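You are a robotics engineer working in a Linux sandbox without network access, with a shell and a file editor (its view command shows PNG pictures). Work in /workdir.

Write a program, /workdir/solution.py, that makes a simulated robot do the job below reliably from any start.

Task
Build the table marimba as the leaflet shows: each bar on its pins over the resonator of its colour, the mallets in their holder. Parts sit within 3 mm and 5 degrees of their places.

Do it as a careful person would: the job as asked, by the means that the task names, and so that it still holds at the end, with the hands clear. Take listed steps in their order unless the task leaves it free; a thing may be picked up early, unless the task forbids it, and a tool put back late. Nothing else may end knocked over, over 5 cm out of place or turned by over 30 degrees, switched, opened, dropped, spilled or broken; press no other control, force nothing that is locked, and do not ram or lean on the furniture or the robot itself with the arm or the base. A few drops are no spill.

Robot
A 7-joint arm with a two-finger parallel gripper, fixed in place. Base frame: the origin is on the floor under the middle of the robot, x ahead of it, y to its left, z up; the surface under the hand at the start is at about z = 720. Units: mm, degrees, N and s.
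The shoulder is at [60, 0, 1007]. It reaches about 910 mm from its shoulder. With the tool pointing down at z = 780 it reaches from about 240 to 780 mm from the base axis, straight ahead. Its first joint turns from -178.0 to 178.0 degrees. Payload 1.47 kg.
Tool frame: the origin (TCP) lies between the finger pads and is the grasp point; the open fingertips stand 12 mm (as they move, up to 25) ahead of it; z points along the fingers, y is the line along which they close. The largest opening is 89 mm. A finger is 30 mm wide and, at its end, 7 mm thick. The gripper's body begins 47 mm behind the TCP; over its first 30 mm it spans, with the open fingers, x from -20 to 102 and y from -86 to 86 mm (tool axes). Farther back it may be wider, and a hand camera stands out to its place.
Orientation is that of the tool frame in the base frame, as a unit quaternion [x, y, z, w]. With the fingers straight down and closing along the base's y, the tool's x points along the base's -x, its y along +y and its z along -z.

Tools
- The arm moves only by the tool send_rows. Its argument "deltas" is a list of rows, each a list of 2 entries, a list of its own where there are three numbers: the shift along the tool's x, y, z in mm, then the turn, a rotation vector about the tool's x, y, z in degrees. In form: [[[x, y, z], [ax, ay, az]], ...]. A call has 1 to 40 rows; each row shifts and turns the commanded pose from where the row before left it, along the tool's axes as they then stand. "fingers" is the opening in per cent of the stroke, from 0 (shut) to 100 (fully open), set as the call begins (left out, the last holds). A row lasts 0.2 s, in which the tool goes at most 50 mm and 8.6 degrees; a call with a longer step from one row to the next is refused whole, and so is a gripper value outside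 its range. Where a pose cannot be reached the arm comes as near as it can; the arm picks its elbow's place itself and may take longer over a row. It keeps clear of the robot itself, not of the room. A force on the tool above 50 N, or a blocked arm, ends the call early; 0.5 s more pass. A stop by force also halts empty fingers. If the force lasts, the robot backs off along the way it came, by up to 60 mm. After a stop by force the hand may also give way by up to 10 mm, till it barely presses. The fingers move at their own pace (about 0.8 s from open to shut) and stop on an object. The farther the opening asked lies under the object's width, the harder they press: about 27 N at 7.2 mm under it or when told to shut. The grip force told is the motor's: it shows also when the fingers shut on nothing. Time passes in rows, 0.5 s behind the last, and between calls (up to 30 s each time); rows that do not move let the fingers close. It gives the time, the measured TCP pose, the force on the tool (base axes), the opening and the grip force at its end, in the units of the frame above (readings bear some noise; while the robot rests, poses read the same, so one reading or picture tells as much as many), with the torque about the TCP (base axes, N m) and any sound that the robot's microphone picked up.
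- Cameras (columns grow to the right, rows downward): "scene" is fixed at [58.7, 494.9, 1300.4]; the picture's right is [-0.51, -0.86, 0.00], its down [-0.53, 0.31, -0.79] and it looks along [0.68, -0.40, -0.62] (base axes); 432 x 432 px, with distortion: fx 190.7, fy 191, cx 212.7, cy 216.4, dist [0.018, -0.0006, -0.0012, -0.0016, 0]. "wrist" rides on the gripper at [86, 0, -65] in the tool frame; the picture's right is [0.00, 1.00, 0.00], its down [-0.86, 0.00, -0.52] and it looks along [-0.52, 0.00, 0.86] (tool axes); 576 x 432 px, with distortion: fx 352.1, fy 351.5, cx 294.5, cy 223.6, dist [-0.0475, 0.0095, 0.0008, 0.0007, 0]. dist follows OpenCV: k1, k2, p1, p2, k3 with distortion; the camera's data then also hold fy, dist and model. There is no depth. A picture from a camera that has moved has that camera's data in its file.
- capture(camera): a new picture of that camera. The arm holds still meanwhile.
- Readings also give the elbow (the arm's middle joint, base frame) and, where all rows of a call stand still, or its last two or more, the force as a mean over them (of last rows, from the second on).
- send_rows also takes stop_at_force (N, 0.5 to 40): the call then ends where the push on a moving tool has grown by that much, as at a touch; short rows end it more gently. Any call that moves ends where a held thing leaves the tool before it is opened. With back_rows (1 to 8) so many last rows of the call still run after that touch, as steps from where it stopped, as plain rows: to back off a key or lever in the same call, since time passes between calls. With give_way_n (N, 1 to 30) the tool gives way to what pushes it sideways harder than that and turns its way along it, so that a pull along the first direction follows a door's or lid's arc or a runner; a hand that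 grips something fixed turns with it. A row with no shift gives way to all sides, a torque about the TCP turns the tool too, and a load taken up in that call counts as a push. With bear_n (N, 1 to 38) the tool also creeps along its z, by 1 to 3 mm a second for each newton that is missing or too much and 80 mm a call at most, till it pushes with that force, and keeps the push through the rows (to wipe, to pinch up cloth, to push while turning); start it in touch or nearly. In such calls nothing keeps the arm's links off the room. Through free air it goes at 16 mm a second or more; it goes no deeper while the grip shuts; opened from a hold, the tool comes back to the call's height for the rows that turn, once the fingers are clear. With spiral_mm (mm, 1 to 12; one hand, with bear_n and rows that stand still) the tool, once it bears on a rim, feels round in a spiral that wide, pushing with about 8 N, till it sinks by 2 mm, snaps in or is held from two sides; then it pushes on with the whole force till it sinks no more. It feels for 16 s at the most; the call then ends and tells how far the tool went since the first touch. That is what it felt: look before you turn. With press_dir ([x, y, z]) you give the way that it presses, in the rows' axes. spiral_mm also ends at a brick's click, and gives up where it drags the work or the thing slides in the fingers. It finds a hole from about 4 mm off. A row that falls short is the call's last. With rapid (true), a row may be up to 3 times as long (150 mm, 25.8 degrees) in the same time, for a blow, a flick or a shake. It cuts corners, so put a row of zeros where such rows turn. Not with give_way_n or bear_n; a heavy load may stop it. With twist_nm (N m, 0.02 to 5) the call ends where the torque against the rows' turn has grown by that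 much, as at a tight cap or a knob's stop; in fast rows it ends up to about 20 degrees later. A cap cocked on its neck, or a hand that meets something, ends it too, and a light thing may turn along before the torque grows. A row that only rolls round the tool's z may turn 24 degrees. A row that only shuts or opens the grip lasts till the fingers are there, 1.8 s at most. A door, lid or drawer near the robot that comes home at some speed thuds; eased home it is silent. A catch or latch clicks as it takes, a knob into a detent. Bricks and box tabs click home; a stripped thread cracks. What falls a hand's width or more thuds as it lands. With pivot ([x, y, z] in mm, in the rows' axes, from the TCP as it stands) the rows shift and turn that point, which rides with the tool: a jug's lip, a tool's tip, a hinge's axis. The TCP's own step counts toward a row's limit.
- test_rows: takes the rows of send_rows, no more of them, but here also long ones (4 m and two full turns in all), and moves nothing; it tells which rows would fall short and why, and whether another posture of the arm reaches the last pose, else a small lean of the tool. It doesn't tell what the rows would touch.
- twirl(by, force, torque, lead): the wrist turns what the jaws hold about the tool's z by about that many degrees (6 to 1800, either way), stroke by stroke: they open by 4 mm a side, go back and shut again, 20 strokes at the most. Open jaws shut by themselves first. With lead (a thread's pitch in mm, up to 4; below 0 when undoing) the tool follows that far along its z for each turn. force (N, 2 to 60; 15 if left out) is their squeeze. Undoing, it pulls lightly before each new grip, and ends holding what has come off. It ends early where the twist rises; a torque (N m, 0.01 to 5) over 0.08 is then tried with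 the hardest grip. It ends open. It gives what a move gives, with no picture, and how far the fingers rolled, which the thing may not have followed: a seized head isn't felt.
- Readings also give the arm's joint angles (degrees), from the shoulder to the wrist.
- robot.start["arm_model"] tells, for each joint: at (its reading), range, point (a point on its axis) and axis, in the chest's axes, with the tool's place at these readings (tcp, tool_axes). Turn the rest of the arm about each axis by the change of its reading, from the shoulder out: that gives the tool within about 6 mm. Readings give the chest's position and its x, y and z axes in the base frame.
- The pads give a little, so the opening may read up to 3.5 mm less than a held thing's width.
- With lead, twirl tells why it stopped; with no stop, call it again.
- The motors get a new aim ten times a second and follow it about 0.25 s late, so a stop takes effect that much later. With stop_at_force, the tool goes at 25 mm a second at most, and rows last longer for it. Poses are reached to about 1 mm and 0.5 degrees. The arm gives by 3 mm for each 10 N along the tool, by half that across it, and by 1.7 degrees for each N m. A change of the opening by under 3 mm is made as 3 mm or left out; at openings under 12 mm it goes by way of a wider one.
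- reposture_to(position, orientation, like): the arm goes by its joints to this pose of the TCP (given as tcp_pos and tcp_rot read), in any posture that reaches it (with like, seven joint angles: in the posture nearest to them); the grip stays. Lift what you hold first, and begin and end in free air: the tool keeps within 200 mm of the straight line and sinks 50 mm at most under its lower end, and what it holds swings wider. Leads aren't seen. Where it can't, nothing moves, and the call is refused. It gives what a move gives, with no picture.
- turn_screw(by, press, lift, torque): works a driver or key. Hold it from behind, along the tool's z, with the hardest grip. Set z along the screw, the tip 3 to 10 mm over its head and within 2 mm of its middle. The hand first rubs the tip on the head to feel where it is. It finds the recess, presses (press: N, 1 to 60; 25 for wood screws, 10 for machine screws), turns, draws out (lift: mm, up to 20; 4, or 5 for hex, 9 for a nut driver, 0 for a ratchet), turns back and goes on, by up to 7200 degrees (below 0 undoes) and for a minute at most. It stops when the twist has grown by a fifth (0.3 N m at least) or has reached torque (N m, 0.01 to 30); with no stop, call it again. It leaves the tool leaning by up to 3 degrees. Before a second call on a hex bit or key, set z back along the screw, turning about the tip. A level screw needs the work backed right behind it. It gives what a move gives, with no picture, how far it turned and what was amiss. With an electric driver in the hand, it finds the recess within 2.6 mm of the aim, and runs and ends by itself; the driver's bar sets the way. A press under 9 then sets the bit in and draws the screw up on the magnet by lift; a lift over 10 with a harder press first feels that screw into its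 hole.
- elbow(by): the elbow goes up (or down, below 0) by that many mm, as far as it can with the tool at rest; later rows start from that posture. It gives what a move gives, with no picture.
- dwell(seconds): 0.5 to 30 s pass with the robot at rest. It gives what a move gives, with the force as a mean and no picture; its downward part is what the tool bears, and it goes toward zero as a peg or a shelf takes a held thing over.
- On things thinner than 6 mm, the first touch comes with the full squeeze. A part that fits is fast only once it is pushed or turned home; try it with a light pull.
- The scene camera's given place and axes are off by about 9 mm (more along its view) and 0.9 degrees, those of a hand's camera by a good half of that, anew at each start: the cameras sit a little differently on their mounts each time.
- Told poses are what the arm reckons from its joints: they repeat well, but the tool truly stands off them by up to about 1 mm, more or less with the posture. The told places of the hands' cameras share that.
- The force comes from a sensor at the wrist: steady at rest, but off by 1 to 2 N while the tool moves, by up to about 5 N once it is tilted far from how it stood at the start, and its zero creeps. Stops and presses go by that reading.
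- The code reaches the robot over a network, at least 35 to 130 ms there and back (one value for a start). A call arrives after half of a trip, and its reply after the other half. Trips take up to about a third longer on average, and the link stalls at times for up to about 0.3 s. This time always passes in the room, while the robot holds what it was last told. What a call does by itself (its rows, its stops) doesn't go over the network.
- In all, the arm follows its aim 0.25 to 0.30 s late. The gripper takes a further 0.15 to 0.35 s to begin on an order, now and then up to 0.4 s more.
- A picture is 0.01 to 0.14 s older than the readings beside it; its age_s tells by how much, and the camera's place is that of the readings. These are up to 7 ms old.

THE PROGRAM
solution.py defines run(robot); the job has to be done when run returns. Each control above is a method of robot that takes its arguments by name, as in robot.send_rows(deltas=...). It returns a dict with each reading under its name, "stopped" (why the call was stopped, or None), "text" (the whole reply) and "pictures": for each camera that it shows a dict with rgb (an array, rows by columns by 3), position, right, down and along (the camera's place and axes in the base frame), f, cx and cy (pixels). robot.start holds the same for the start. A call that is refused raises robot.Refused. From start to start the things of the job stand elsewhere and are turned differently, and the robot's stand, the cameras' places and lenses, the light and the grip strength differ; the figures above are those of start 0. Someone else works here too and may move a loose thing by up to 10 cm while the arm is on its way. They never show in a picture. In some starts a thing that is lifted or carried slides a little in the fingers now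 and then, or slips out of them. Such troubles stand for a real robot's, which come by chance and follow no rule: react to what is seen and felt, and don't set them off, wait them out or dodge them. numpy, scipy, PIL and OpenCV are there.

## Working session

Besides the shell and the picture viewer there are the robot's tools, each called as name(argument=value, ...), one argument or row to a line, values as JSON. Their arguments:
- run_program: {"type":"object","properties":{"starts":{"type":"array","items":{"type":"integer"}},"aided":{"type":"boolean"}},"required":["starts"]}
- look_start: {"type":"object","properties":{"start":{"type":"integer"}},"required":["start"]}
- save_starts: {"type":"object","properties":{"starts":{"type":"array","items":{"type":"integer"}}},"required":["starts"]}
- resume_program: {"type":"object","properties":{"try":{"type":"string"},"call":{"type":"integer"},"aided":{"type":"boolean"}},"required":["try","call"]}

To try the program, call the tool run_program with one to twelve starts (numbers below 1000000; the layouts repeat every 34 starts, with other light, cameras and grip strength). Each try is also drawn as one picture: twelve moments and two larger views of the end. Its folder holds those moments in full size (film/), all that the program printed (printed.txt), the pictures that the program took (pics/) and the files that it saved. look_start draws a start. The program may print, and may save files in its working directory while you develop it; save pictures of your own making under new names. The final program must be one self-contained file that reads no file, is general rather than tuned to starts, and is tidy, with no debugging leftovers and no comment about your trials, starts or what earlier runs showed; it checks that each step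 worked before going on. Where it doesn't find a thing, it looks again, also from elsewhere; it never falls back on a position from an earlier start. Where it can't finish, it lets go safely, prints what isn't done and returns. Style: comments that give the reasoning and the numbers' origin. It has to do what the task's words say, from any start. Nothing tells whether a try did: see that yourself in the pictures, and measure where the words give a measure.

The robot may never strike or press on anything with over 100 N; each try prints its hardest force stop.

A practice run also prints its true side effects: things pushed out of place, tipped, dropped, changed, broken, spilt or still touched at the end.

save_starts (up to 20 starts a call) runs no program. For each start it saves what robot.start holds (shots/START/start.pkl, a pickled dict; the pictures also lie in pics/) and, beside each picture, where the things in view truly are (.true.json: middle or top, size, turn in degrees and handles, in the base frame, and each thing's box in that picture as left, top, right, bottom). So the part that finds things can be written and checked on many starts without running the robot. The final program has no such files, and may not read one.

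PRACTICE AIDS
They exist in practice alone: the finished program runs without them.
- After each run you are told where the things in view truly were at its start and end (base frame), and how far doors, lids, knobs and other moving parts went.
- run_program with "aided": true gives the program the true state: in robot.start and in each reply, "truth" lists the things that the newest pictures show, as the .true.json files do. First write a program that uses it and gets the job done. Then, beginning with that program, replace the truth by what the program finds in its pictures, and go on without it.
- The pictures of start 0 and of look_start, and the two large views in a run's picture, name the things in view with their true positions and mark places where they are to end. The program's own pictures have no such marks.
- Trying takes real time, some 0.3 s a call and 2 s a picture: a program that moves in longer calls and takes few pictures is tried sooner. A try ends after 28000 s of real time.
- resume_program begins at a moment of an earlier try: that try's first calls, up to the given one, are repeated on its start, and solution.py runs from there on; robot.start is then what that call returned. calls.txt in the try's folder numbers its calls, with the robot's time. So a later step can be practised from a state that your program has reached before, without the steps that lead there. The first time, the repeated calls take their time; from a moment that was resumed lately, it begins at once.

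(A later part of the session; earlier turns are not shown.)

View /workdir/tmp/m3.png

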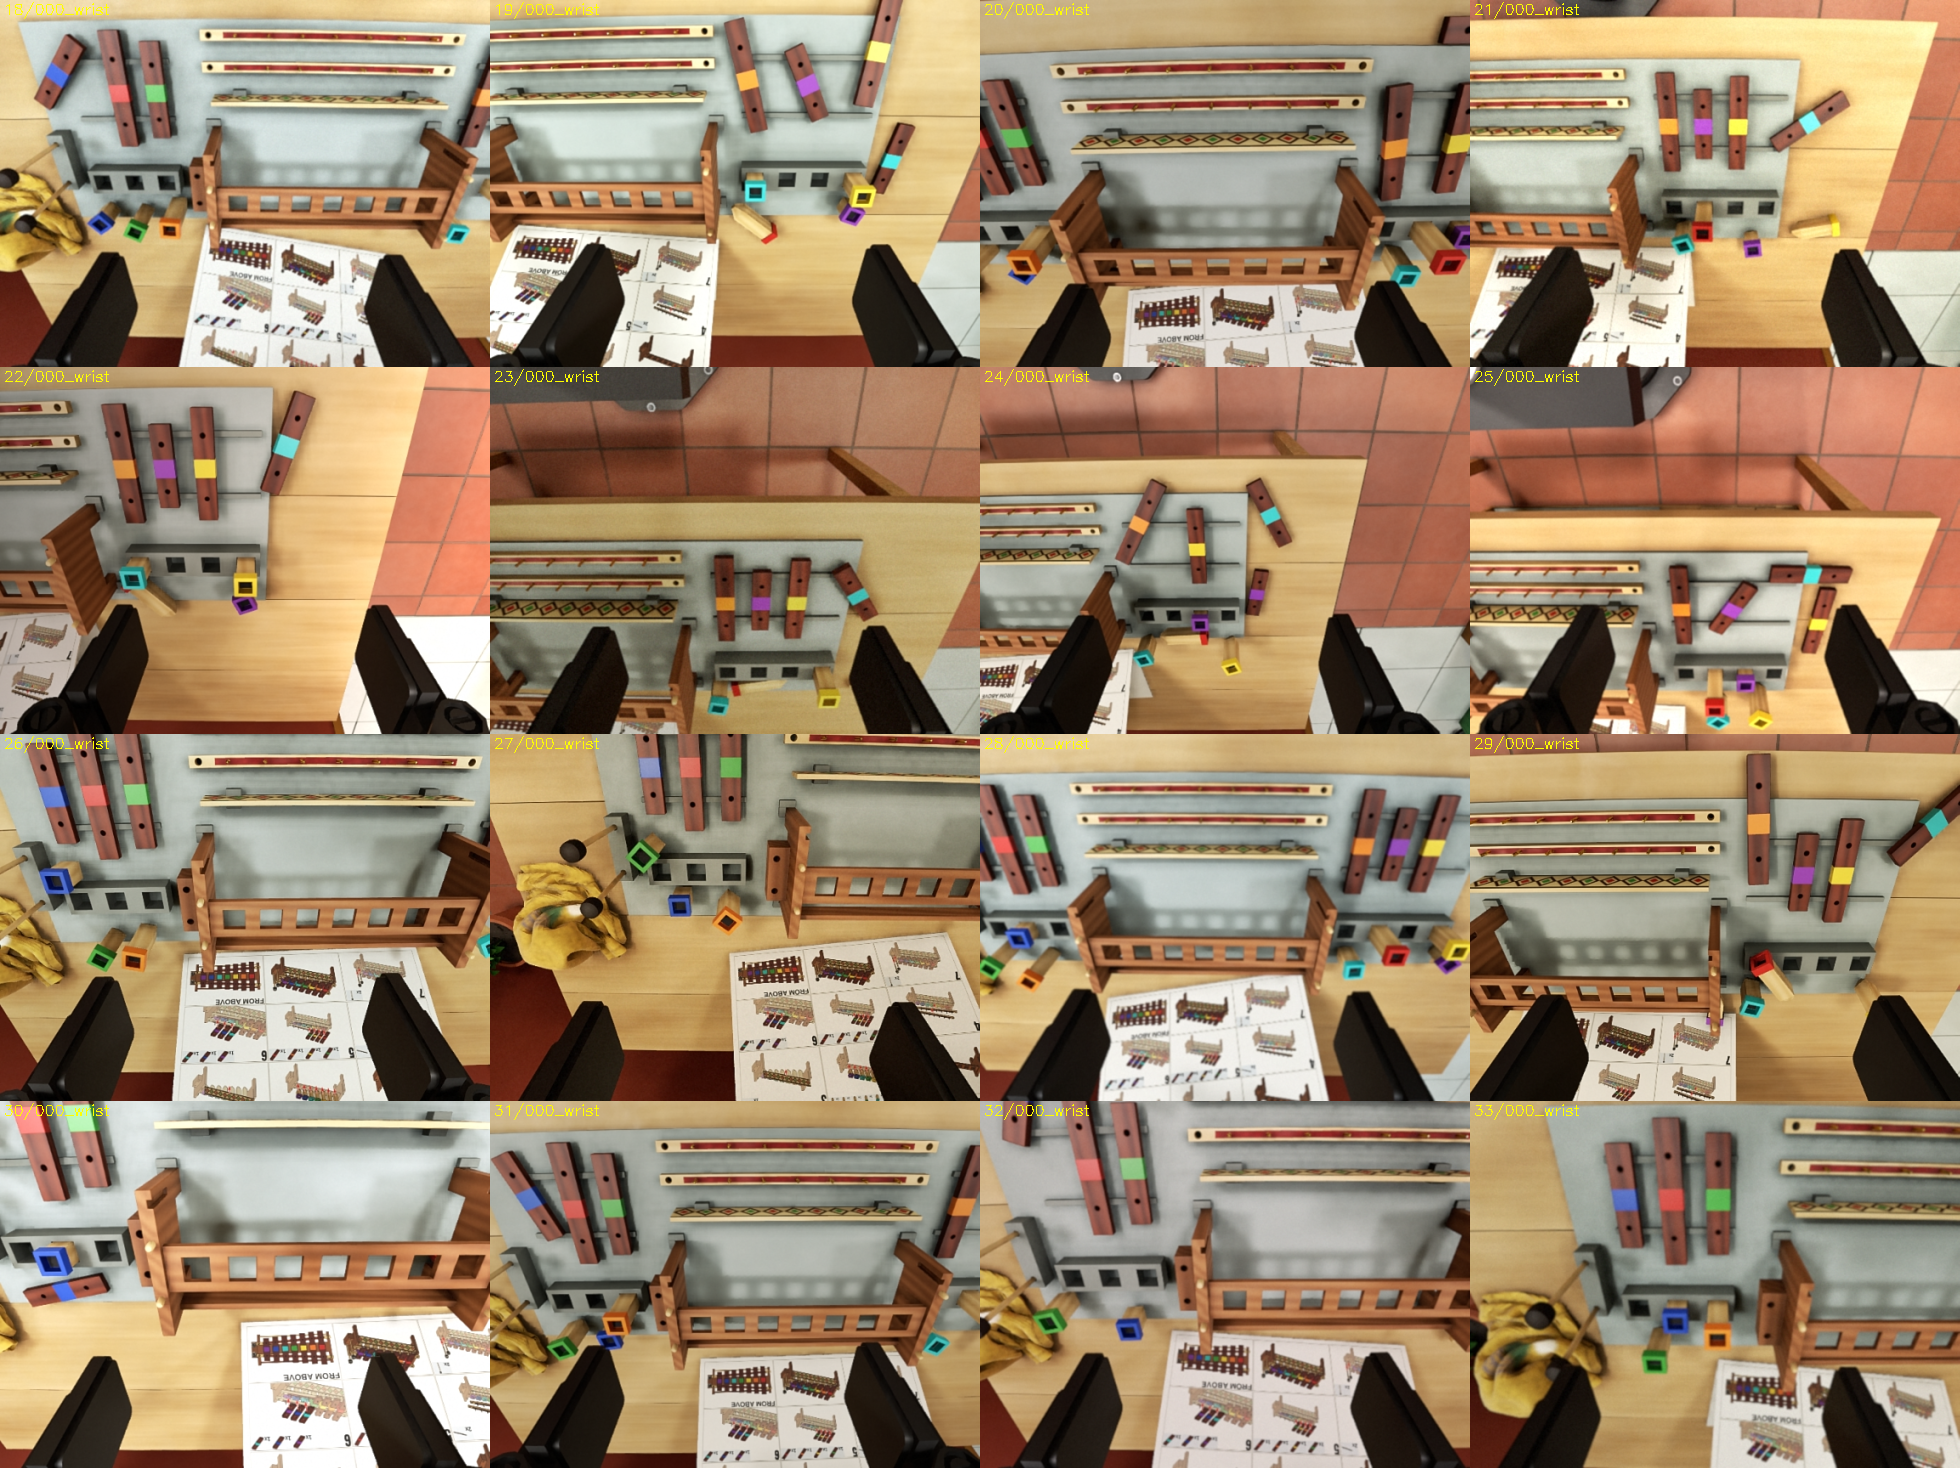

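```bash
cd /workdir; cat > tmp/tab2.py <<'E'
import json,pickle,numpy as np
R={}
for s in range(34):
    T={}
    for c in('scene','wrist'):
        for t in json.load(open(f'shots/{s}/pics/000_{c}.true.json'))['things']:
            T[t['name']]=t
    p=np.array(T['inlaid front panel']['centre'])*[1,1,0]
    for n,t in T.items():
        R.setdefault(n,[]).append((s,tuple(int(v) for v in np.array(t['centre'])-p),int(t['yaw']),t['tilt']))
        R.setdefault(n+' size',set()).add(tuple(t['size']))
for n in sorted(R):
    if n.endswith('size'): print(n,R[n]); continue
    G={}
    for s,c,y,t in R[n]: G.setdefault((c,y,t),[]).append(s)
    print(n, ' '.join(f"{v if len(v)<3 else 'x%d'%len(v)}{k[0][0]},{k[0][1]},{k[0][2]}/{k[1]}/{k[2]}" for k,v in G.items()))
E
python3 tmp/tab2.py
cat > tmp/motion.py <<'E'
import numpy as np, cv2
from scipy.spatial.transform import Rotation as Rot
def Rdown(yaw=0,pitch=0,roll=0):
    return Rot.from_euler('z',yaw,degrees=True)*Rot.from_euler('y',pitch,degrees=True)*Rot.from_euler('x',roll,degrees=True)*Rot.from_quat([0,1,0,0])
class Arm:
    def __init__(s,robot):
        s.r=robot; s.last=robot.start
        s.p=np.array(robot.start['tcp_pos'],float); s.R=Rot.from_quat(robot.start['tcp_rot'])
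    def rows(s,p,R,step=45,ang=8):
        n=int(max(1,np.ceil(np.linalg.norm(p-s.p)/step),np.ceil(np.degrees((s.R.inv()*R).magnitude())/ang)))
        rv=(s.R.inv()*R).as_rotvec()/n
        rows=[];Rc=s.R
        for i in range(n):
            rows.append([Rc.inv().apply((p-s.p)/n).tolist(),np.degrees(rv).tolist()]); Rc=Rc*Rot.from_rotvec(rv)
        return rows
    def go(s,p,R=None,step=45,ang=8,**k):
        p=np.array(p,float); R=s.R if R is None else R
        rows=s.rows(p,R,step,ang)
        while rows:
            r=s.r.send_rows(deltas=rows[:40],**k); rows=rows[40:]
            if r['stopped']: break
        s.last=r
        s.p=np.array(r['tcp_pos'],float); s.R=Rot.from_quat(r['tcp_rot'])
        print('go',p.round(1),'->',r['tcp_pos'],'rot err %.2f'%np.degrees((s.R.inv()*R).magnitude()),r['stopped'],r['force'],r['joint angles'],list(r['pictures']))
        return r
E
cat tmp/motion.py > solution.py; cat >> solution.py <<'E'
def run(robot):
    a=Arm(robot)
    print([m for m in dir(robot) if not m.startswith('_')])
    P=np.array([351,-40,0.])
    r=a.go(P+[100,0,1100],Rdown())
    print(r['text']); print(r.keys())
    r=robot.capture(camera='wrist'); print(r['text'])
    for p,R in [([250,0,1000],Rdown()),([280,0,930],Rdown(0,0)),([260,70,920],Rdown(0,-10)),([260,-70,920],Rdown(0,-10)),([330,70,900],Rdown(0,-10)),([330,-70,900],Rdown(0,-10)),
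        ([100,-150,950],Rdown()),([100,150,950],Rdown()),([100,-350,980],Rdown()),([100,350,950],Rdown()),([0,0,900],Rdown()),([100,0,960],Rdown(90)),([100,0,960],Rdown(-90))]:
        a.go(P+p,R); robot.capture(camera='wrist')
E
```

```text
blue marimba bar [0]-21,-395,740/-96/15 x14-8,-365,742/-90/0 [3]32,-379,742/83/0 [4]-35,-399,735/141/0 [5]-98,-366,736/79/8 [6]-43,-399,739/-37/17 [9]-78,-389,735/-123/0 [10]-25,-368,742/-98/0 [11]-24,-393,740/39/6 [13]-96,-367,736/-99/8 [14]-74,-393,735/60/0 [15]-56,-370,742/82/8 [17]-44,-401,740/-118/21 [18]-36,-398,741/-133/5 [20]26,-358,742/89/6 [24]-40,-385,741/81/6 [25]-79,-396,735/65/0 [29]-29,-392,740/67/5 [30]209,-344,735/-169/0 [31]-23,-370,742/-71/0 [32]-98,-374,736/-109/8
blue marimba bar size {(28.0, 124.0, 12.0)}
blue resonator [0]212,-271,761/-30/0 [1]205,-253,761/70/0 [2]213,-372,761/-153/0 x9139,-310,761/-90/0 [4]208,-303,761/6/0 [5]182,-335,761/-109/0 [8]190,-398,761/167/0 [9]198,-270,761/-152/0 [10]192,-310,761/-23/0 [11]190,-397,761/71/0 [12]204,-360,761/82/0 [15]215,-315,761/-161/0 [16]85,-374,761/81/0 [17]207,-257,761/-140/0 [18]204,-372,761/36/0 [20]192,-296,761/133/0 [22]200,-273,761/35/0 [23]187,-378,761/-90/0 [24]203,-292,761/171/0 [25]202,-276,761/-156/0 [26]93,-371,761/88/0 [27]183,-335,761/-179/0 [29]200,-329,761/137/0 [31]196,-290,761/100/0 [32]211,-286,761/3/0
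blue resonator size {(32.0, 32.0, 65.0)}
green marimba bar x33-8,-255,742/-90/0 [23]27,-261,742/-95/5
green marimba bar size {(28.0, 143.0, 12.0)}
green resonator [0]178,-373,769/180/0 [1]88,-371,769/-22/0 x6139,-365,769/-90/0 [4]214,-383,769/-20/0 [5]91,-359,769/101/0 [6]217,-393,769/49/0 [7]214,-365,769/-35/0 [8]213,-288,769/-110/0 [9]21,-393,769/-22/0 [10]84,-371,769/-137/0 [11]210,-241,769/-162/0 [12]190,-296,769/113/0 [13]49,-360,769/-83/0 [15]68,-372,769/162/0 [16]205,-387,769/-119/0 [17]85,-375,769/61/0 [18]207,-306,769/150/0 [19]202,-287,769/68/0 [20]176,-375,769/1/0 [21]194,-316,769/-9/0 [24]98,-314,769/149/0 [26]212,-334,769/143/0 [27]98,-375,769/43/0 [28]191,-372,769/-46/0 [29]76,-366,769/-151/0 [30]-103,-371,769/81/0 [31]200,-362,769/-70/0 [32]183,-390,769/-169/0 [33]198,-341,769/89/0
green resonator size {(32.0, 32.0, 81.0)}
inlaid front panel x340,0,753/-90/0
inlaid front panel size {(338.0, 6.0, 48.0)}
marimba mallet [14, 33]139,-425,808/-90/0
marimba mallet size {(24.0, 24.0, 159.0)}
orange marimba bar x25-8,245,742/-90/0 [6]9,231,742/-75/0 [7]-69,243,740/88/8 [11]-124,345,730/177/20 [15]15,218,741/-89/26 [19]-21,232,742/104/0 [20]15,235,742/-80/0 [24]-57,258,742/60/8 [29]-77,234,739/92/8 [32]-8,233,742/100/0
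orange marimba bar size {(28.0, 162.0, 12.0)}
orange resonator x9139,-255,777/-90/0 [1]202,-317,777/167/0 [2]200,-264,777/63/0 [3]205,-350,777/-161/0 [5]192,-274,777/162/0 [6]192,-263,777/-171/0 [7]205,-283,777/63/0 [8]95,-247,777/-82/0 [9]100,-248,777/0/0 [10]205,-385,777/-59/0 [11]190,-302,777/-57/0 [13]205,-360,777/-70/0 [15]210,-257,777/-179/0 [16]195,-309,777/-177/0 [17]193,-313,777/83/0 [18]189,-241,777/-5/0 [21]187,-243,777/-155/0 [22]216,-333,777/105/0 [23]203,-328,777/59/0 [26]202,-277,777/-104/0 [27]191,-260,777/-129/0 [28]205,-297,777/-42/0 [29]191,-251,777/-17/0 [30]-7,-396,777/-31/0 [32]-120,-254,768/-117/0
orange resonator size {(32.0, 32.0, 97.0)}
pin rail x32-44,0,745/-90/0 [5]-120,-42,736/90/0 [14]-86,0,745/-90/0
pin rail size {(368.0, 14.0, 33.0)}
purple marimba bar x21-8,300,742/-90/0 [1]-3,318,742/-87/0 [4]2,363,742/109/0 [8]29,329,742/41/8 [11]-34,304,740/36/7 [15]-69,301,740/101/8 [17]43,308,742/-96/7 [19]-14,321,742/116/0 [20]-123,321,726/-179/0 [24]108,469,726/83/0 [25]-6,329,742/-120/0 [26]-56,307,742/-89/8 [27]-59,335,742/-110/8 [31]-66,304,741/91/8
purple marimba bar size {(28.0, 114.0, 12.0)}
purple resonator x12139,355,757/-90/0 [1]215,439,757/41/0 [2]210,441,757/-157/0 [3]228,377,757/83/0 [4]217,389,757/-17/0 [5]219,391,757/43/0 [7]207,443,757/179/0 [9]223,434,757/142/0 [11]223,415,757/111/0 [13]192,411,757/-112/0 [15]204,393,757/133/0 [16]204,438,757/-143/0 [17]188,436,757/-21/0 [18]227,417,757/-81/0 [19]197,415,757/-111/0 [21]217,389,757/-171/0 [22]198,408,757/-66/0 [23]218,511,734/-109/84 [26]214,418,757/53/0 [28]192,436,757/140/0 [29]262,176,737/-94/71 [30]208,378,757/-164/0 [32]226,405,757/61/0
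purple resonator size {(32.0, 32.0, 57.0)}
red marimba bar x33-8,-310,742/-90/0 [24]-22,-311,742/99/0
red marimba bar size {(28.0, 172.0, 12.0)}
red resonator [0]212,310,743/-8/88 [1]238,298,743/164/93 [2]235,293,742/75/96 [3]226,304,742/38/90 [4]230,317,743/-159/88 [5]222,286,742/76/90 x12139,300,781/-90/0 [8]203,237,746/-174/91 [9]210,280,743/20/88 [10]218,261,743/-165/88 [12]217,280,743/23/88 [13]222,293,742/117/90 [14]191,308,743/-170/88 [16]233,238,742/-129/84 [17]205,317,743/164/88 [19]239,245,741/135/95 [22]214,247,743/-52/88 [23]182,304,743/9/88 [24]211,312,743/-175/88 [27]156,199,748/1/93 [29]162,273,772/-56/86 [30]189,220,743/-45/88 [32]227,265,743/-105/86
red resonator size {(32.0, 32.0, 105.0)}
teal marimba bar [0]-87,444,737/59/10 [1, 27]-8,410,742/-90/0 [2]92,479,731/-113/7 [3]-20,457,732/97/16 [4]-31,472,736/142/9 [5]-48,472,732/-128/7 [6]21,475,735/34/18 [7]-89,404,737/-92/8 [8]19,438,740/-111/22 [9]26,412,741/-78/5 [10]24,429,741/-111/5 [11]53,436,739/56/17 [12]-80,382,739/79/8 [13]9,458,737/-144/9 [14]-39,453,732/91/25 [15]-25,460,733/-144/7 [16]-87,452,736/48/9 [17]-40,477,732/-150/5 [18]41,461,736/134/17 [19]117,485,726/-100/0 [20]-23,462,736/155/12 [21]-13,470,735/-144/9 [22]-35,464,732/71/10 [23]-17,449,737/124/9 [24]-66,485,726/118/0 [25]-70,452,734/-5/7 [26]54,454,737/-20/14 [28]-38,470,731/74/9 [29]-79,467,736/-134/10 [30]-47,480,731/124/6 [31]4,437,740/-69/26 [32]80,461,733/-14/6 [33]0,481,731/-45/6
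teal marimba bar size {(28.0, 133.0, 12.0)}
teal resonator [0]180,223,765/-103/0 [1]193,238,765/12/0 [2]211,229,765/55/0 [3]203,225,765/89/0 [4]225,226,765/121/0 [5]219,216,765/87/0 [6]202,261,765/-152/0 [7]206,220,765/-50/0 x9139,245,765/-90/0 [11]216,260,765/172/0 [13]203,233,765/-67/0 [15]183,233,765/33/0 [17]264,237,737/87/91 [18]215,246,765/-97/0 [20]199,278,765/177/0 [21]194,262,765/-70/0 [23]181,229,765/-13/0 [24]224,234,765/107/0 [25]232,305,765/-41/0 [26]202,261,765/36/0 [27]202,274,765/-7/0 [28]195,258,765/95/0 [29]198,235,765/-107/0 [30]190,318,765/-43/0 [31]208,246,765/-24/0
teal resonator size {(32.0, 32.0, 73.0)}
yellow marimba bar x19-8,355,742/-90/0 [1]1,479,726/-84/0 [2]-81,394,738/-106/8 [3]91,454,734/5/6 [4]110,470,726/93/0 [6]-65,472,736/-170/8 [8]-101,364,735/4/0 [10]-105,420,735/-165/0 [11]32,216,740/-92/22 [12]6,476,726/94/0 [19]-60,416,741/-98/8 [20]8,317,742/-84/0 [25]40,484,726/-94/0 [27]-16,480,726/-101/0 [30]58,422,735/8/0 [32]-81,477,726/-61/0
yellow marimba bar size {(28.0, 152.0, 12.0)}
yellow resonator [0]227,396,773/-159/0 x12139,410,773/-90/0 [2]190,376,773/-118/0 [3]196,495,734/160/87 [4]231,442,773/-79/0 [5]135,495,734/-83/87 [6]186,383,773/176/0 [7]190,379,773/58/0 [8]225,427,773/161/0 [10]220,400,773/27/0 [11]186,501,734/168/87 [12]191,428,773/23/0 [14]206,443,773/-58/0 [15]138,456,764/-92/0 [18]205,493,734/-115/87 [20]197,428,773/-164/0 [21]202,514,734/-76/87 [24]231,416,773/-68/0 [25]203,383,773/148/0 [27]217,421,773/172/0 [29]202,439,773/-33/0 [31]211,385,773/54/0 [33]226,407,773/-31/0
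yellow resonator size {(32.0, 32.0, 89.0)}
```

run_program(
  starts=[16],
  aided=true,
)

```text
start 16: the program ran to its end; ended at 36 s after 28 calls; force stops 0; side effects: none; picture: runs/004_start16/film.png
truly, at the start (base frame, mm): red resonator middle [584.0, 198.0, 742.0], turned -129.0 degrees; red marimba bar middle [343.0, -350.0, 742.0], turned -90.0 degrees; orange resonator middle [546.0, -349.0, 777.0], turned -177.0 degrees; orange marimba bar middle [343.0, 205.0, 742.0], turned -90.0 degrees; yellow resonator middle [490.0, 370.0, 773.0], turned -90.0 degrees; yellow marimba bar middle [343.0, 315.0, 742.0], turned -90.0 degrees; green resonator middle [556.0, -427.0, 769.0], turned -119.0 degrees; green marimba bar middle [343.0, -295.0, 742.0], turned -90.0 degrees; teal resonator middle [490.0, 205.0, 765.0], turned -90.0 degrees; teal marimba bar middle [264.0, 412.0, 736.0], turned 48.0 degrees; blue resonator middle [436.0, -414.0, 761.0], turned 81.0 degrees; blue marimba bar middle [343.0, -405.0, 742.0], turned -90.0 degrees; purple resonator middle [555.0, 398.0, 757.0], turned -143.0 degrees; purple marimba bar middle [343.0, 260.0, 742.0], turned -90.0 degrees; inlaid front panel middle [351.0, -40.0, 753.0], turned -90.0 degrees; pin rail middle [307.0, -40.0, 745.0], turned -90.0 degrees
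truly, at the end (base frame, mm): red resonator middle [584.0, 198.0, 742.0], turned -129.0 degrees; red marimba bar middle [343.0, -350.0, 742.0], turned -90.0 degrees; orange resonator middle [546.0, -349.0, 777.0], turned -177.0 degrees; orange marimba bar middle [343.0, 205.0, 742.0], turned -90.0 degrees; yellow resonator middle [490.0, 370.0, 773.0], turned -90.0 degrees; yellow marimba bar middle [343.0, 315.0, 742.0], turned -90.0 degrees; green resonator middle [556.0, -427.0, 769.0], turned -119.0 degrees; green marimba bar middle [343.0, -295.0, 742.0], turned -90.0 degrees; teal resonator middle [490.0, 205.0, 765.0], turned -90.0 degrees; teal marimba bar middle [264.0, 412.0, 736.0], turned 48.0 degrees; blue resonator middle [436.0, -414.0, 761.0], turned 81.0 degrees; blue marimba bar middle [343.0, -405.0, 742.0], turned -90.0 degrees; purple resonator middle [555.0, 398.0, 757.0], turned -143.0 degrees; purple marimba bar middle [343.0, 260.0, 742.0], turned -90.0 degrees; inlaid front panel middle [351.0, -40.0, 753.0], turned -90.0 degrees; pin rail middle [307.0, -40.0, 745.0], turned -90.0 degrees
err 0.16 None [0.0, 0.2, -0.1] [35.6, -20.1, -33.7, 111.3, -10.9, 85.8, -175.6] []
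time_s: 2.6
tcp_pos: [451.1, -40.2, 1100.4]
tcp_rot: [0.0, 1.0, 0.001, -0.001]
force: [0.0, 0.2, -0.1]
torque: [-0.02, 0.01, 0.0]
grip_width: 88.7
grasp_force: 0.0
joint angles: [35.6, -20.1, -33.7, 111.3, -10.9, 85.8, -175.6]
elbow: [28.0, -58.0, 1297.0]
joints allow a turn about the tool's z of: [360.0, 0.0]
chest position: [-0.1, -0.0, 1006.9]
chest axes: [[1.0, 0.0, 0.0], [0.0, 1.0, -0.0001], [0.0, 0.0001, 1.0]]
dict_keys(['stopped', 'text', 'time_s', 'tcp_pos', 'tcp_rot', 'force', 'torque', 'grip_width', 'grasp_force', 'joint angles', 'elbow', "joints allow a turn about the tool's z of", 'chest position', 'chest axes', 'truth', 'pictures'])
taken
go [ 601.  -40. 1000.] -> [601.1, -40.2, 1000.5] rot err 0.16 None [-0.2, -0.5, -0.1] [120.1, -28.0, -110.2, 94.2, -27.0, 76.9, -166.1] []
go [631. -40. 930.] -> [632.0, -39.5, 929.9] rot err 0.23 None [-0.3, 0.2, 0.8] [128.7, -36.6, -118.3, 93.1, -33.7, 71.2, -162.9] []
go [611.  30. 920.] -> [610.7, 28.7, 919.7] rot err 0.24 None [-0.1, 0.1, 0.0] [121.7, -27.1, -111.2, 112.2, -34.3, 51.5, -153.8] []
go [ 611. -110.  920.] -> [610.4, -108.0, 920.7] rot err 0.24 None [-0.2, -0.1, 0.1] [106.6, -32.6, -108.6, 109.4, -37.2, 53.8, -167.0] []
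go [681.  30. 900.] -> [681.0, 30.4, 899.0] rot err 0.26 None [-0.1, 0.5, 0.0] [136.7, -42.0, -119.8, 94.2, -43.9, 58.5, -151.3] []
go [ 681. -110.  900.] -> [680.7, -110.9, 901.1] rot err 0.42 None [-0.1, -0.4, 0.0] [124.0, -44.1, -119.1, 91.7, -43.7, 59.2, -165.1] []
go [ 451. -190.  950.] -> [451.4, -191.4, 950.6] rot err 0.32 None [-0.2, -0.1, 0.0] [66.5, -45.6, -75.9, 122.1, -45.1, 77.2, -171.0] []
go [451. 110. 950.] -> [450.2, 111.1, 949.2] rot err 0.11 None [-0.3, -0.1, 0.4] [88.9, -29.4, -65.1, 130.2, -29.2, 66.1, -140.3] []
go [ 451. -390.  980.] -> [451.5, -343.8, 977.3] rot err 0.28 None [-0.2, -0.1, -0.1] [89.1, -94.3, -52.9, 97.2, -90.1, 127.2, -175.1] []
go [451. 310. 950.] -> [448.6, 310.9, 952.7] rot err 0.20 None [-0.1, -0.1, 0.3] [154.4, -78.7, -69.4, 105.6, -72.9, 106.3, -95.6] []
go [351. -40. 900.] -> [351.6, -41.0, 896.9] rot err 0.50 None [0.0, 0.2, 0.1] [80.4, -97.9, -61.0, 148.9, -68.2, 111.3, -128.8] []
go [451. -40. 960.] -> [411.5, -40.1, 935.4] rot err 35.90 None [-0.3, 0.2, 0.1] [111.3, -115.8, -45.2, 133.3, -79.4, 139.3, -175.4] []
go [451. -40. 960.] -> [450.5, -39.6, 960.2] rot err 0.60 None [-0.4, 0.3, -0.3] [97.2, -84.2, -60.3, 125.8, -67.1, 110.4, -41.6] []
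```

```bash
cd /workdir; ls runs/004_start16 runs/004_start16/pics | head -70; head -c 1500 runs/004_start16/printed.txt; cat runs/004_start16/calls.txt | head -5
```

```text
runs/004_start16:
calls.txt
film
film.png
pics
printed.txt
solution.py

runs/004_start16/pics:
000_scene.json
000_scene.png
000_wrist.json
000_wrist.png
002_wrist.json
002_wrist.png
004_wrist.json
004_wrist.png
007_wrist.json
007_wrist.png
009_wrist.json
009_wrist.png
011_wrist.json
011_wrist.png
014_wrist.json
014_wrist.png
016_wrist.json
016_wrist.png
018_wrist.json
018_wrist.png
021_wrist.json
021_wrist.png
023_wrist.json
023_wrist.png
026_wrist.json
026_wrist.png
028_wrist.json
028_wrist.png
031_wrist.json
031_wrist.png
033_wrist.json
033_wrist.png
['Refused', 'start']
go [ 451.  -40. 1100.] -> [451.1, -40.2, 1100.4] rot err 0.16 None [0.0, 0.2, -0.1] [35.6, -20.1, -33.7, 111.3, -10.9, 85.8, -175.6] []
time_s: 2.6
tcp_pos: [451.1, -40.2, 1100.4]
tcp_rot: [0.0, 1.0, 0.001, -0.001]
force: [0.0, 0.2, -0.1]
torque: [-0.02, 0.01, 0.0]
grip_width: 88.7
grasp_force: 0.0
joint angles: [35.6, -20.1, -33.7, 111.3, -10.9, 85.8, -175.6]
elbow: [28.0, -58.0, 1297.0]
joints allow a turn about the tool's z of: [360.0, 0.0]
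chest position: [-0.1, -0.0, 1006.9]
chest axes: [[1.0, 0.0, 0.0], [0.0, 1.0, -0.0001], [0.0, 0.0001, 1.0]]
dict_keys(['stopped', 'text', 'time_s', 'tcp_pos', 'tcp_rot', 'force', 'torque', 'grip_width', 'grasp_force', 'joint angles', 'elbow', "joints allow a turn about the tool's z of", 'chest position', 'chest axes', 'truth', 'pictures'])
taken
go [ 601.  -40. 1000.] -> [601.1, -40.2, 1000.5] rot err 0.16 None [-0.2, -0.5, -0.1] [120.1, -28.0, -110.2, 94.2, -27.0, 76.9, -166.1] []
go [631. -40. 930.] -> [632.0, -39.5, 929.9] rot err 0.23 None [-0.3, 0.2, 0.8] [128.7, -36.6, -118.3, 93.1, -33.7, 71.2, -162.9] []
go [611.  30. 920.] -> [610.7, 28.7, 919.7] rot err 0.24 None [-0.1, 0.1, 0.0] [121.7, -27.1, -111.2, 112.2, -34.3, 51.5, -153.8] []
go [ 611. -110.  920.] -> [610.4, -108.0, 920.7] rot err 0.24 None [-0.2, -0.1, 0.1] [106.6, -32.6, -108.6, 109.4, -37.2, 53.8, -167.0] []
go [681.  30. 900.] -> [681.0, 30.4, 899.0] rot err 0.26 None [-0.1, 0.5, 0.0] [136.7, -42.0, -119.8, 94.2, -43.9, 58.5, -151.3] []
go [ 681 2.6 s send_rows
2 2.7 s capture
3 4.4 s send_rows
4 4.5 s capture
5 5.5 s send_rows
```

View /workdir/runs/004_start16/film.png

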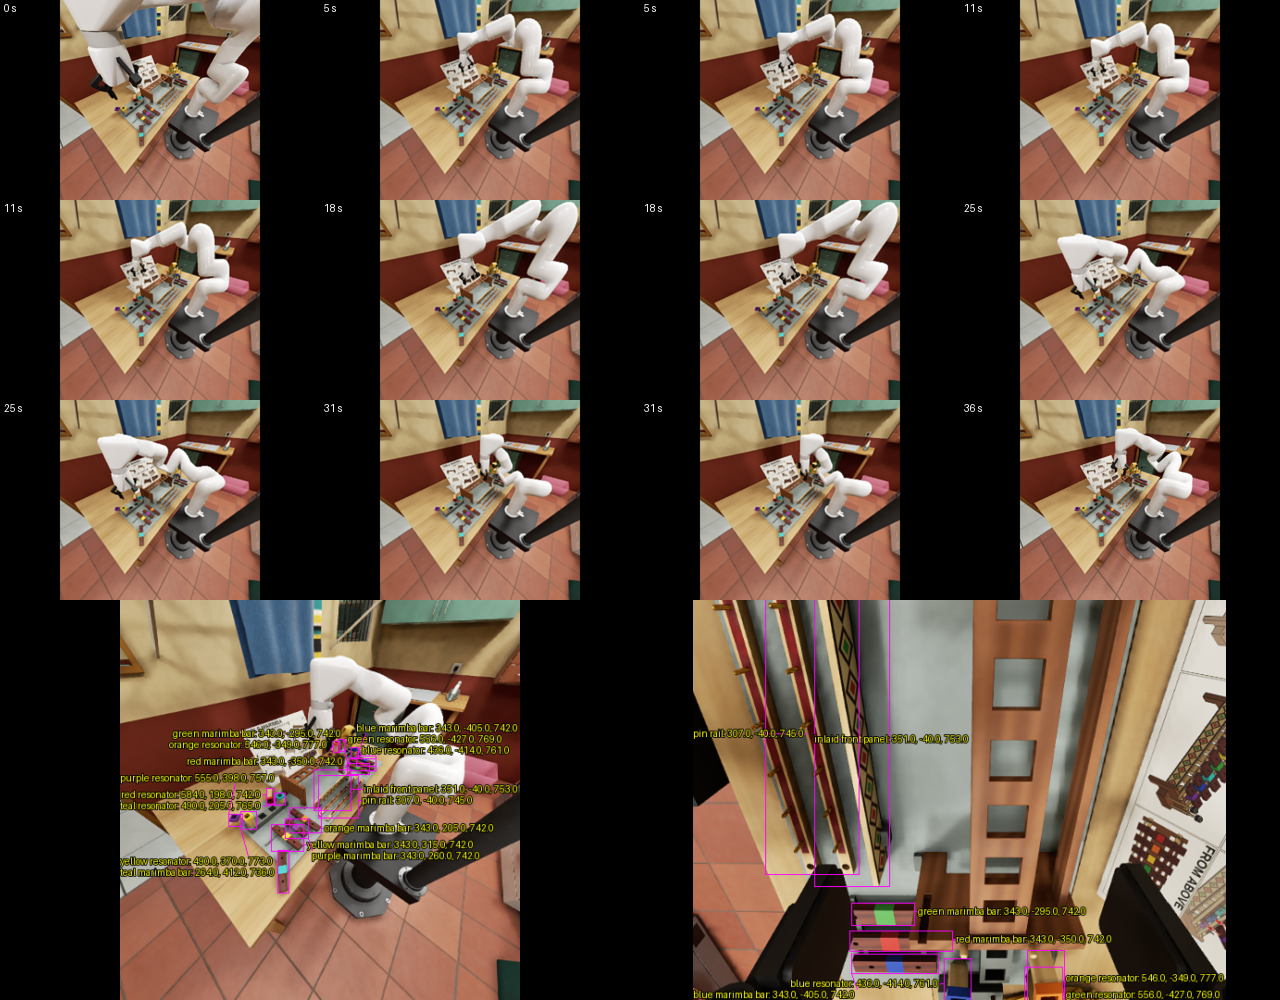

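```bash
cd /workdir; python3 - <<'E'
import cv2,glob,numpy as np
f=sorted(glob.glob('runs/004_start16/pics/*wrist.png'))
ims=[cv2.rotate(cv2.imread(x),cv2.ROTATE_180) for x in f]
ims=[cv2.resize(i,None,fx=1.5,fy=1.5,interpolation=cv2.INTER_CUBIC) for i in ims]
cv2.imwrite('tmp/m1.png',np.vstack([np.hstack(ims[2:4]),np.hstack(ims[4:6]),np.hstack(ims[6:8])]))
cv2.imwrite('tmp/m2.png',np.vstack([np.hstack(ims[8:10]),np.hstack(ims[10:12]),np.hstack(ims[12:14])]))
E
```

```text
(no output)
```

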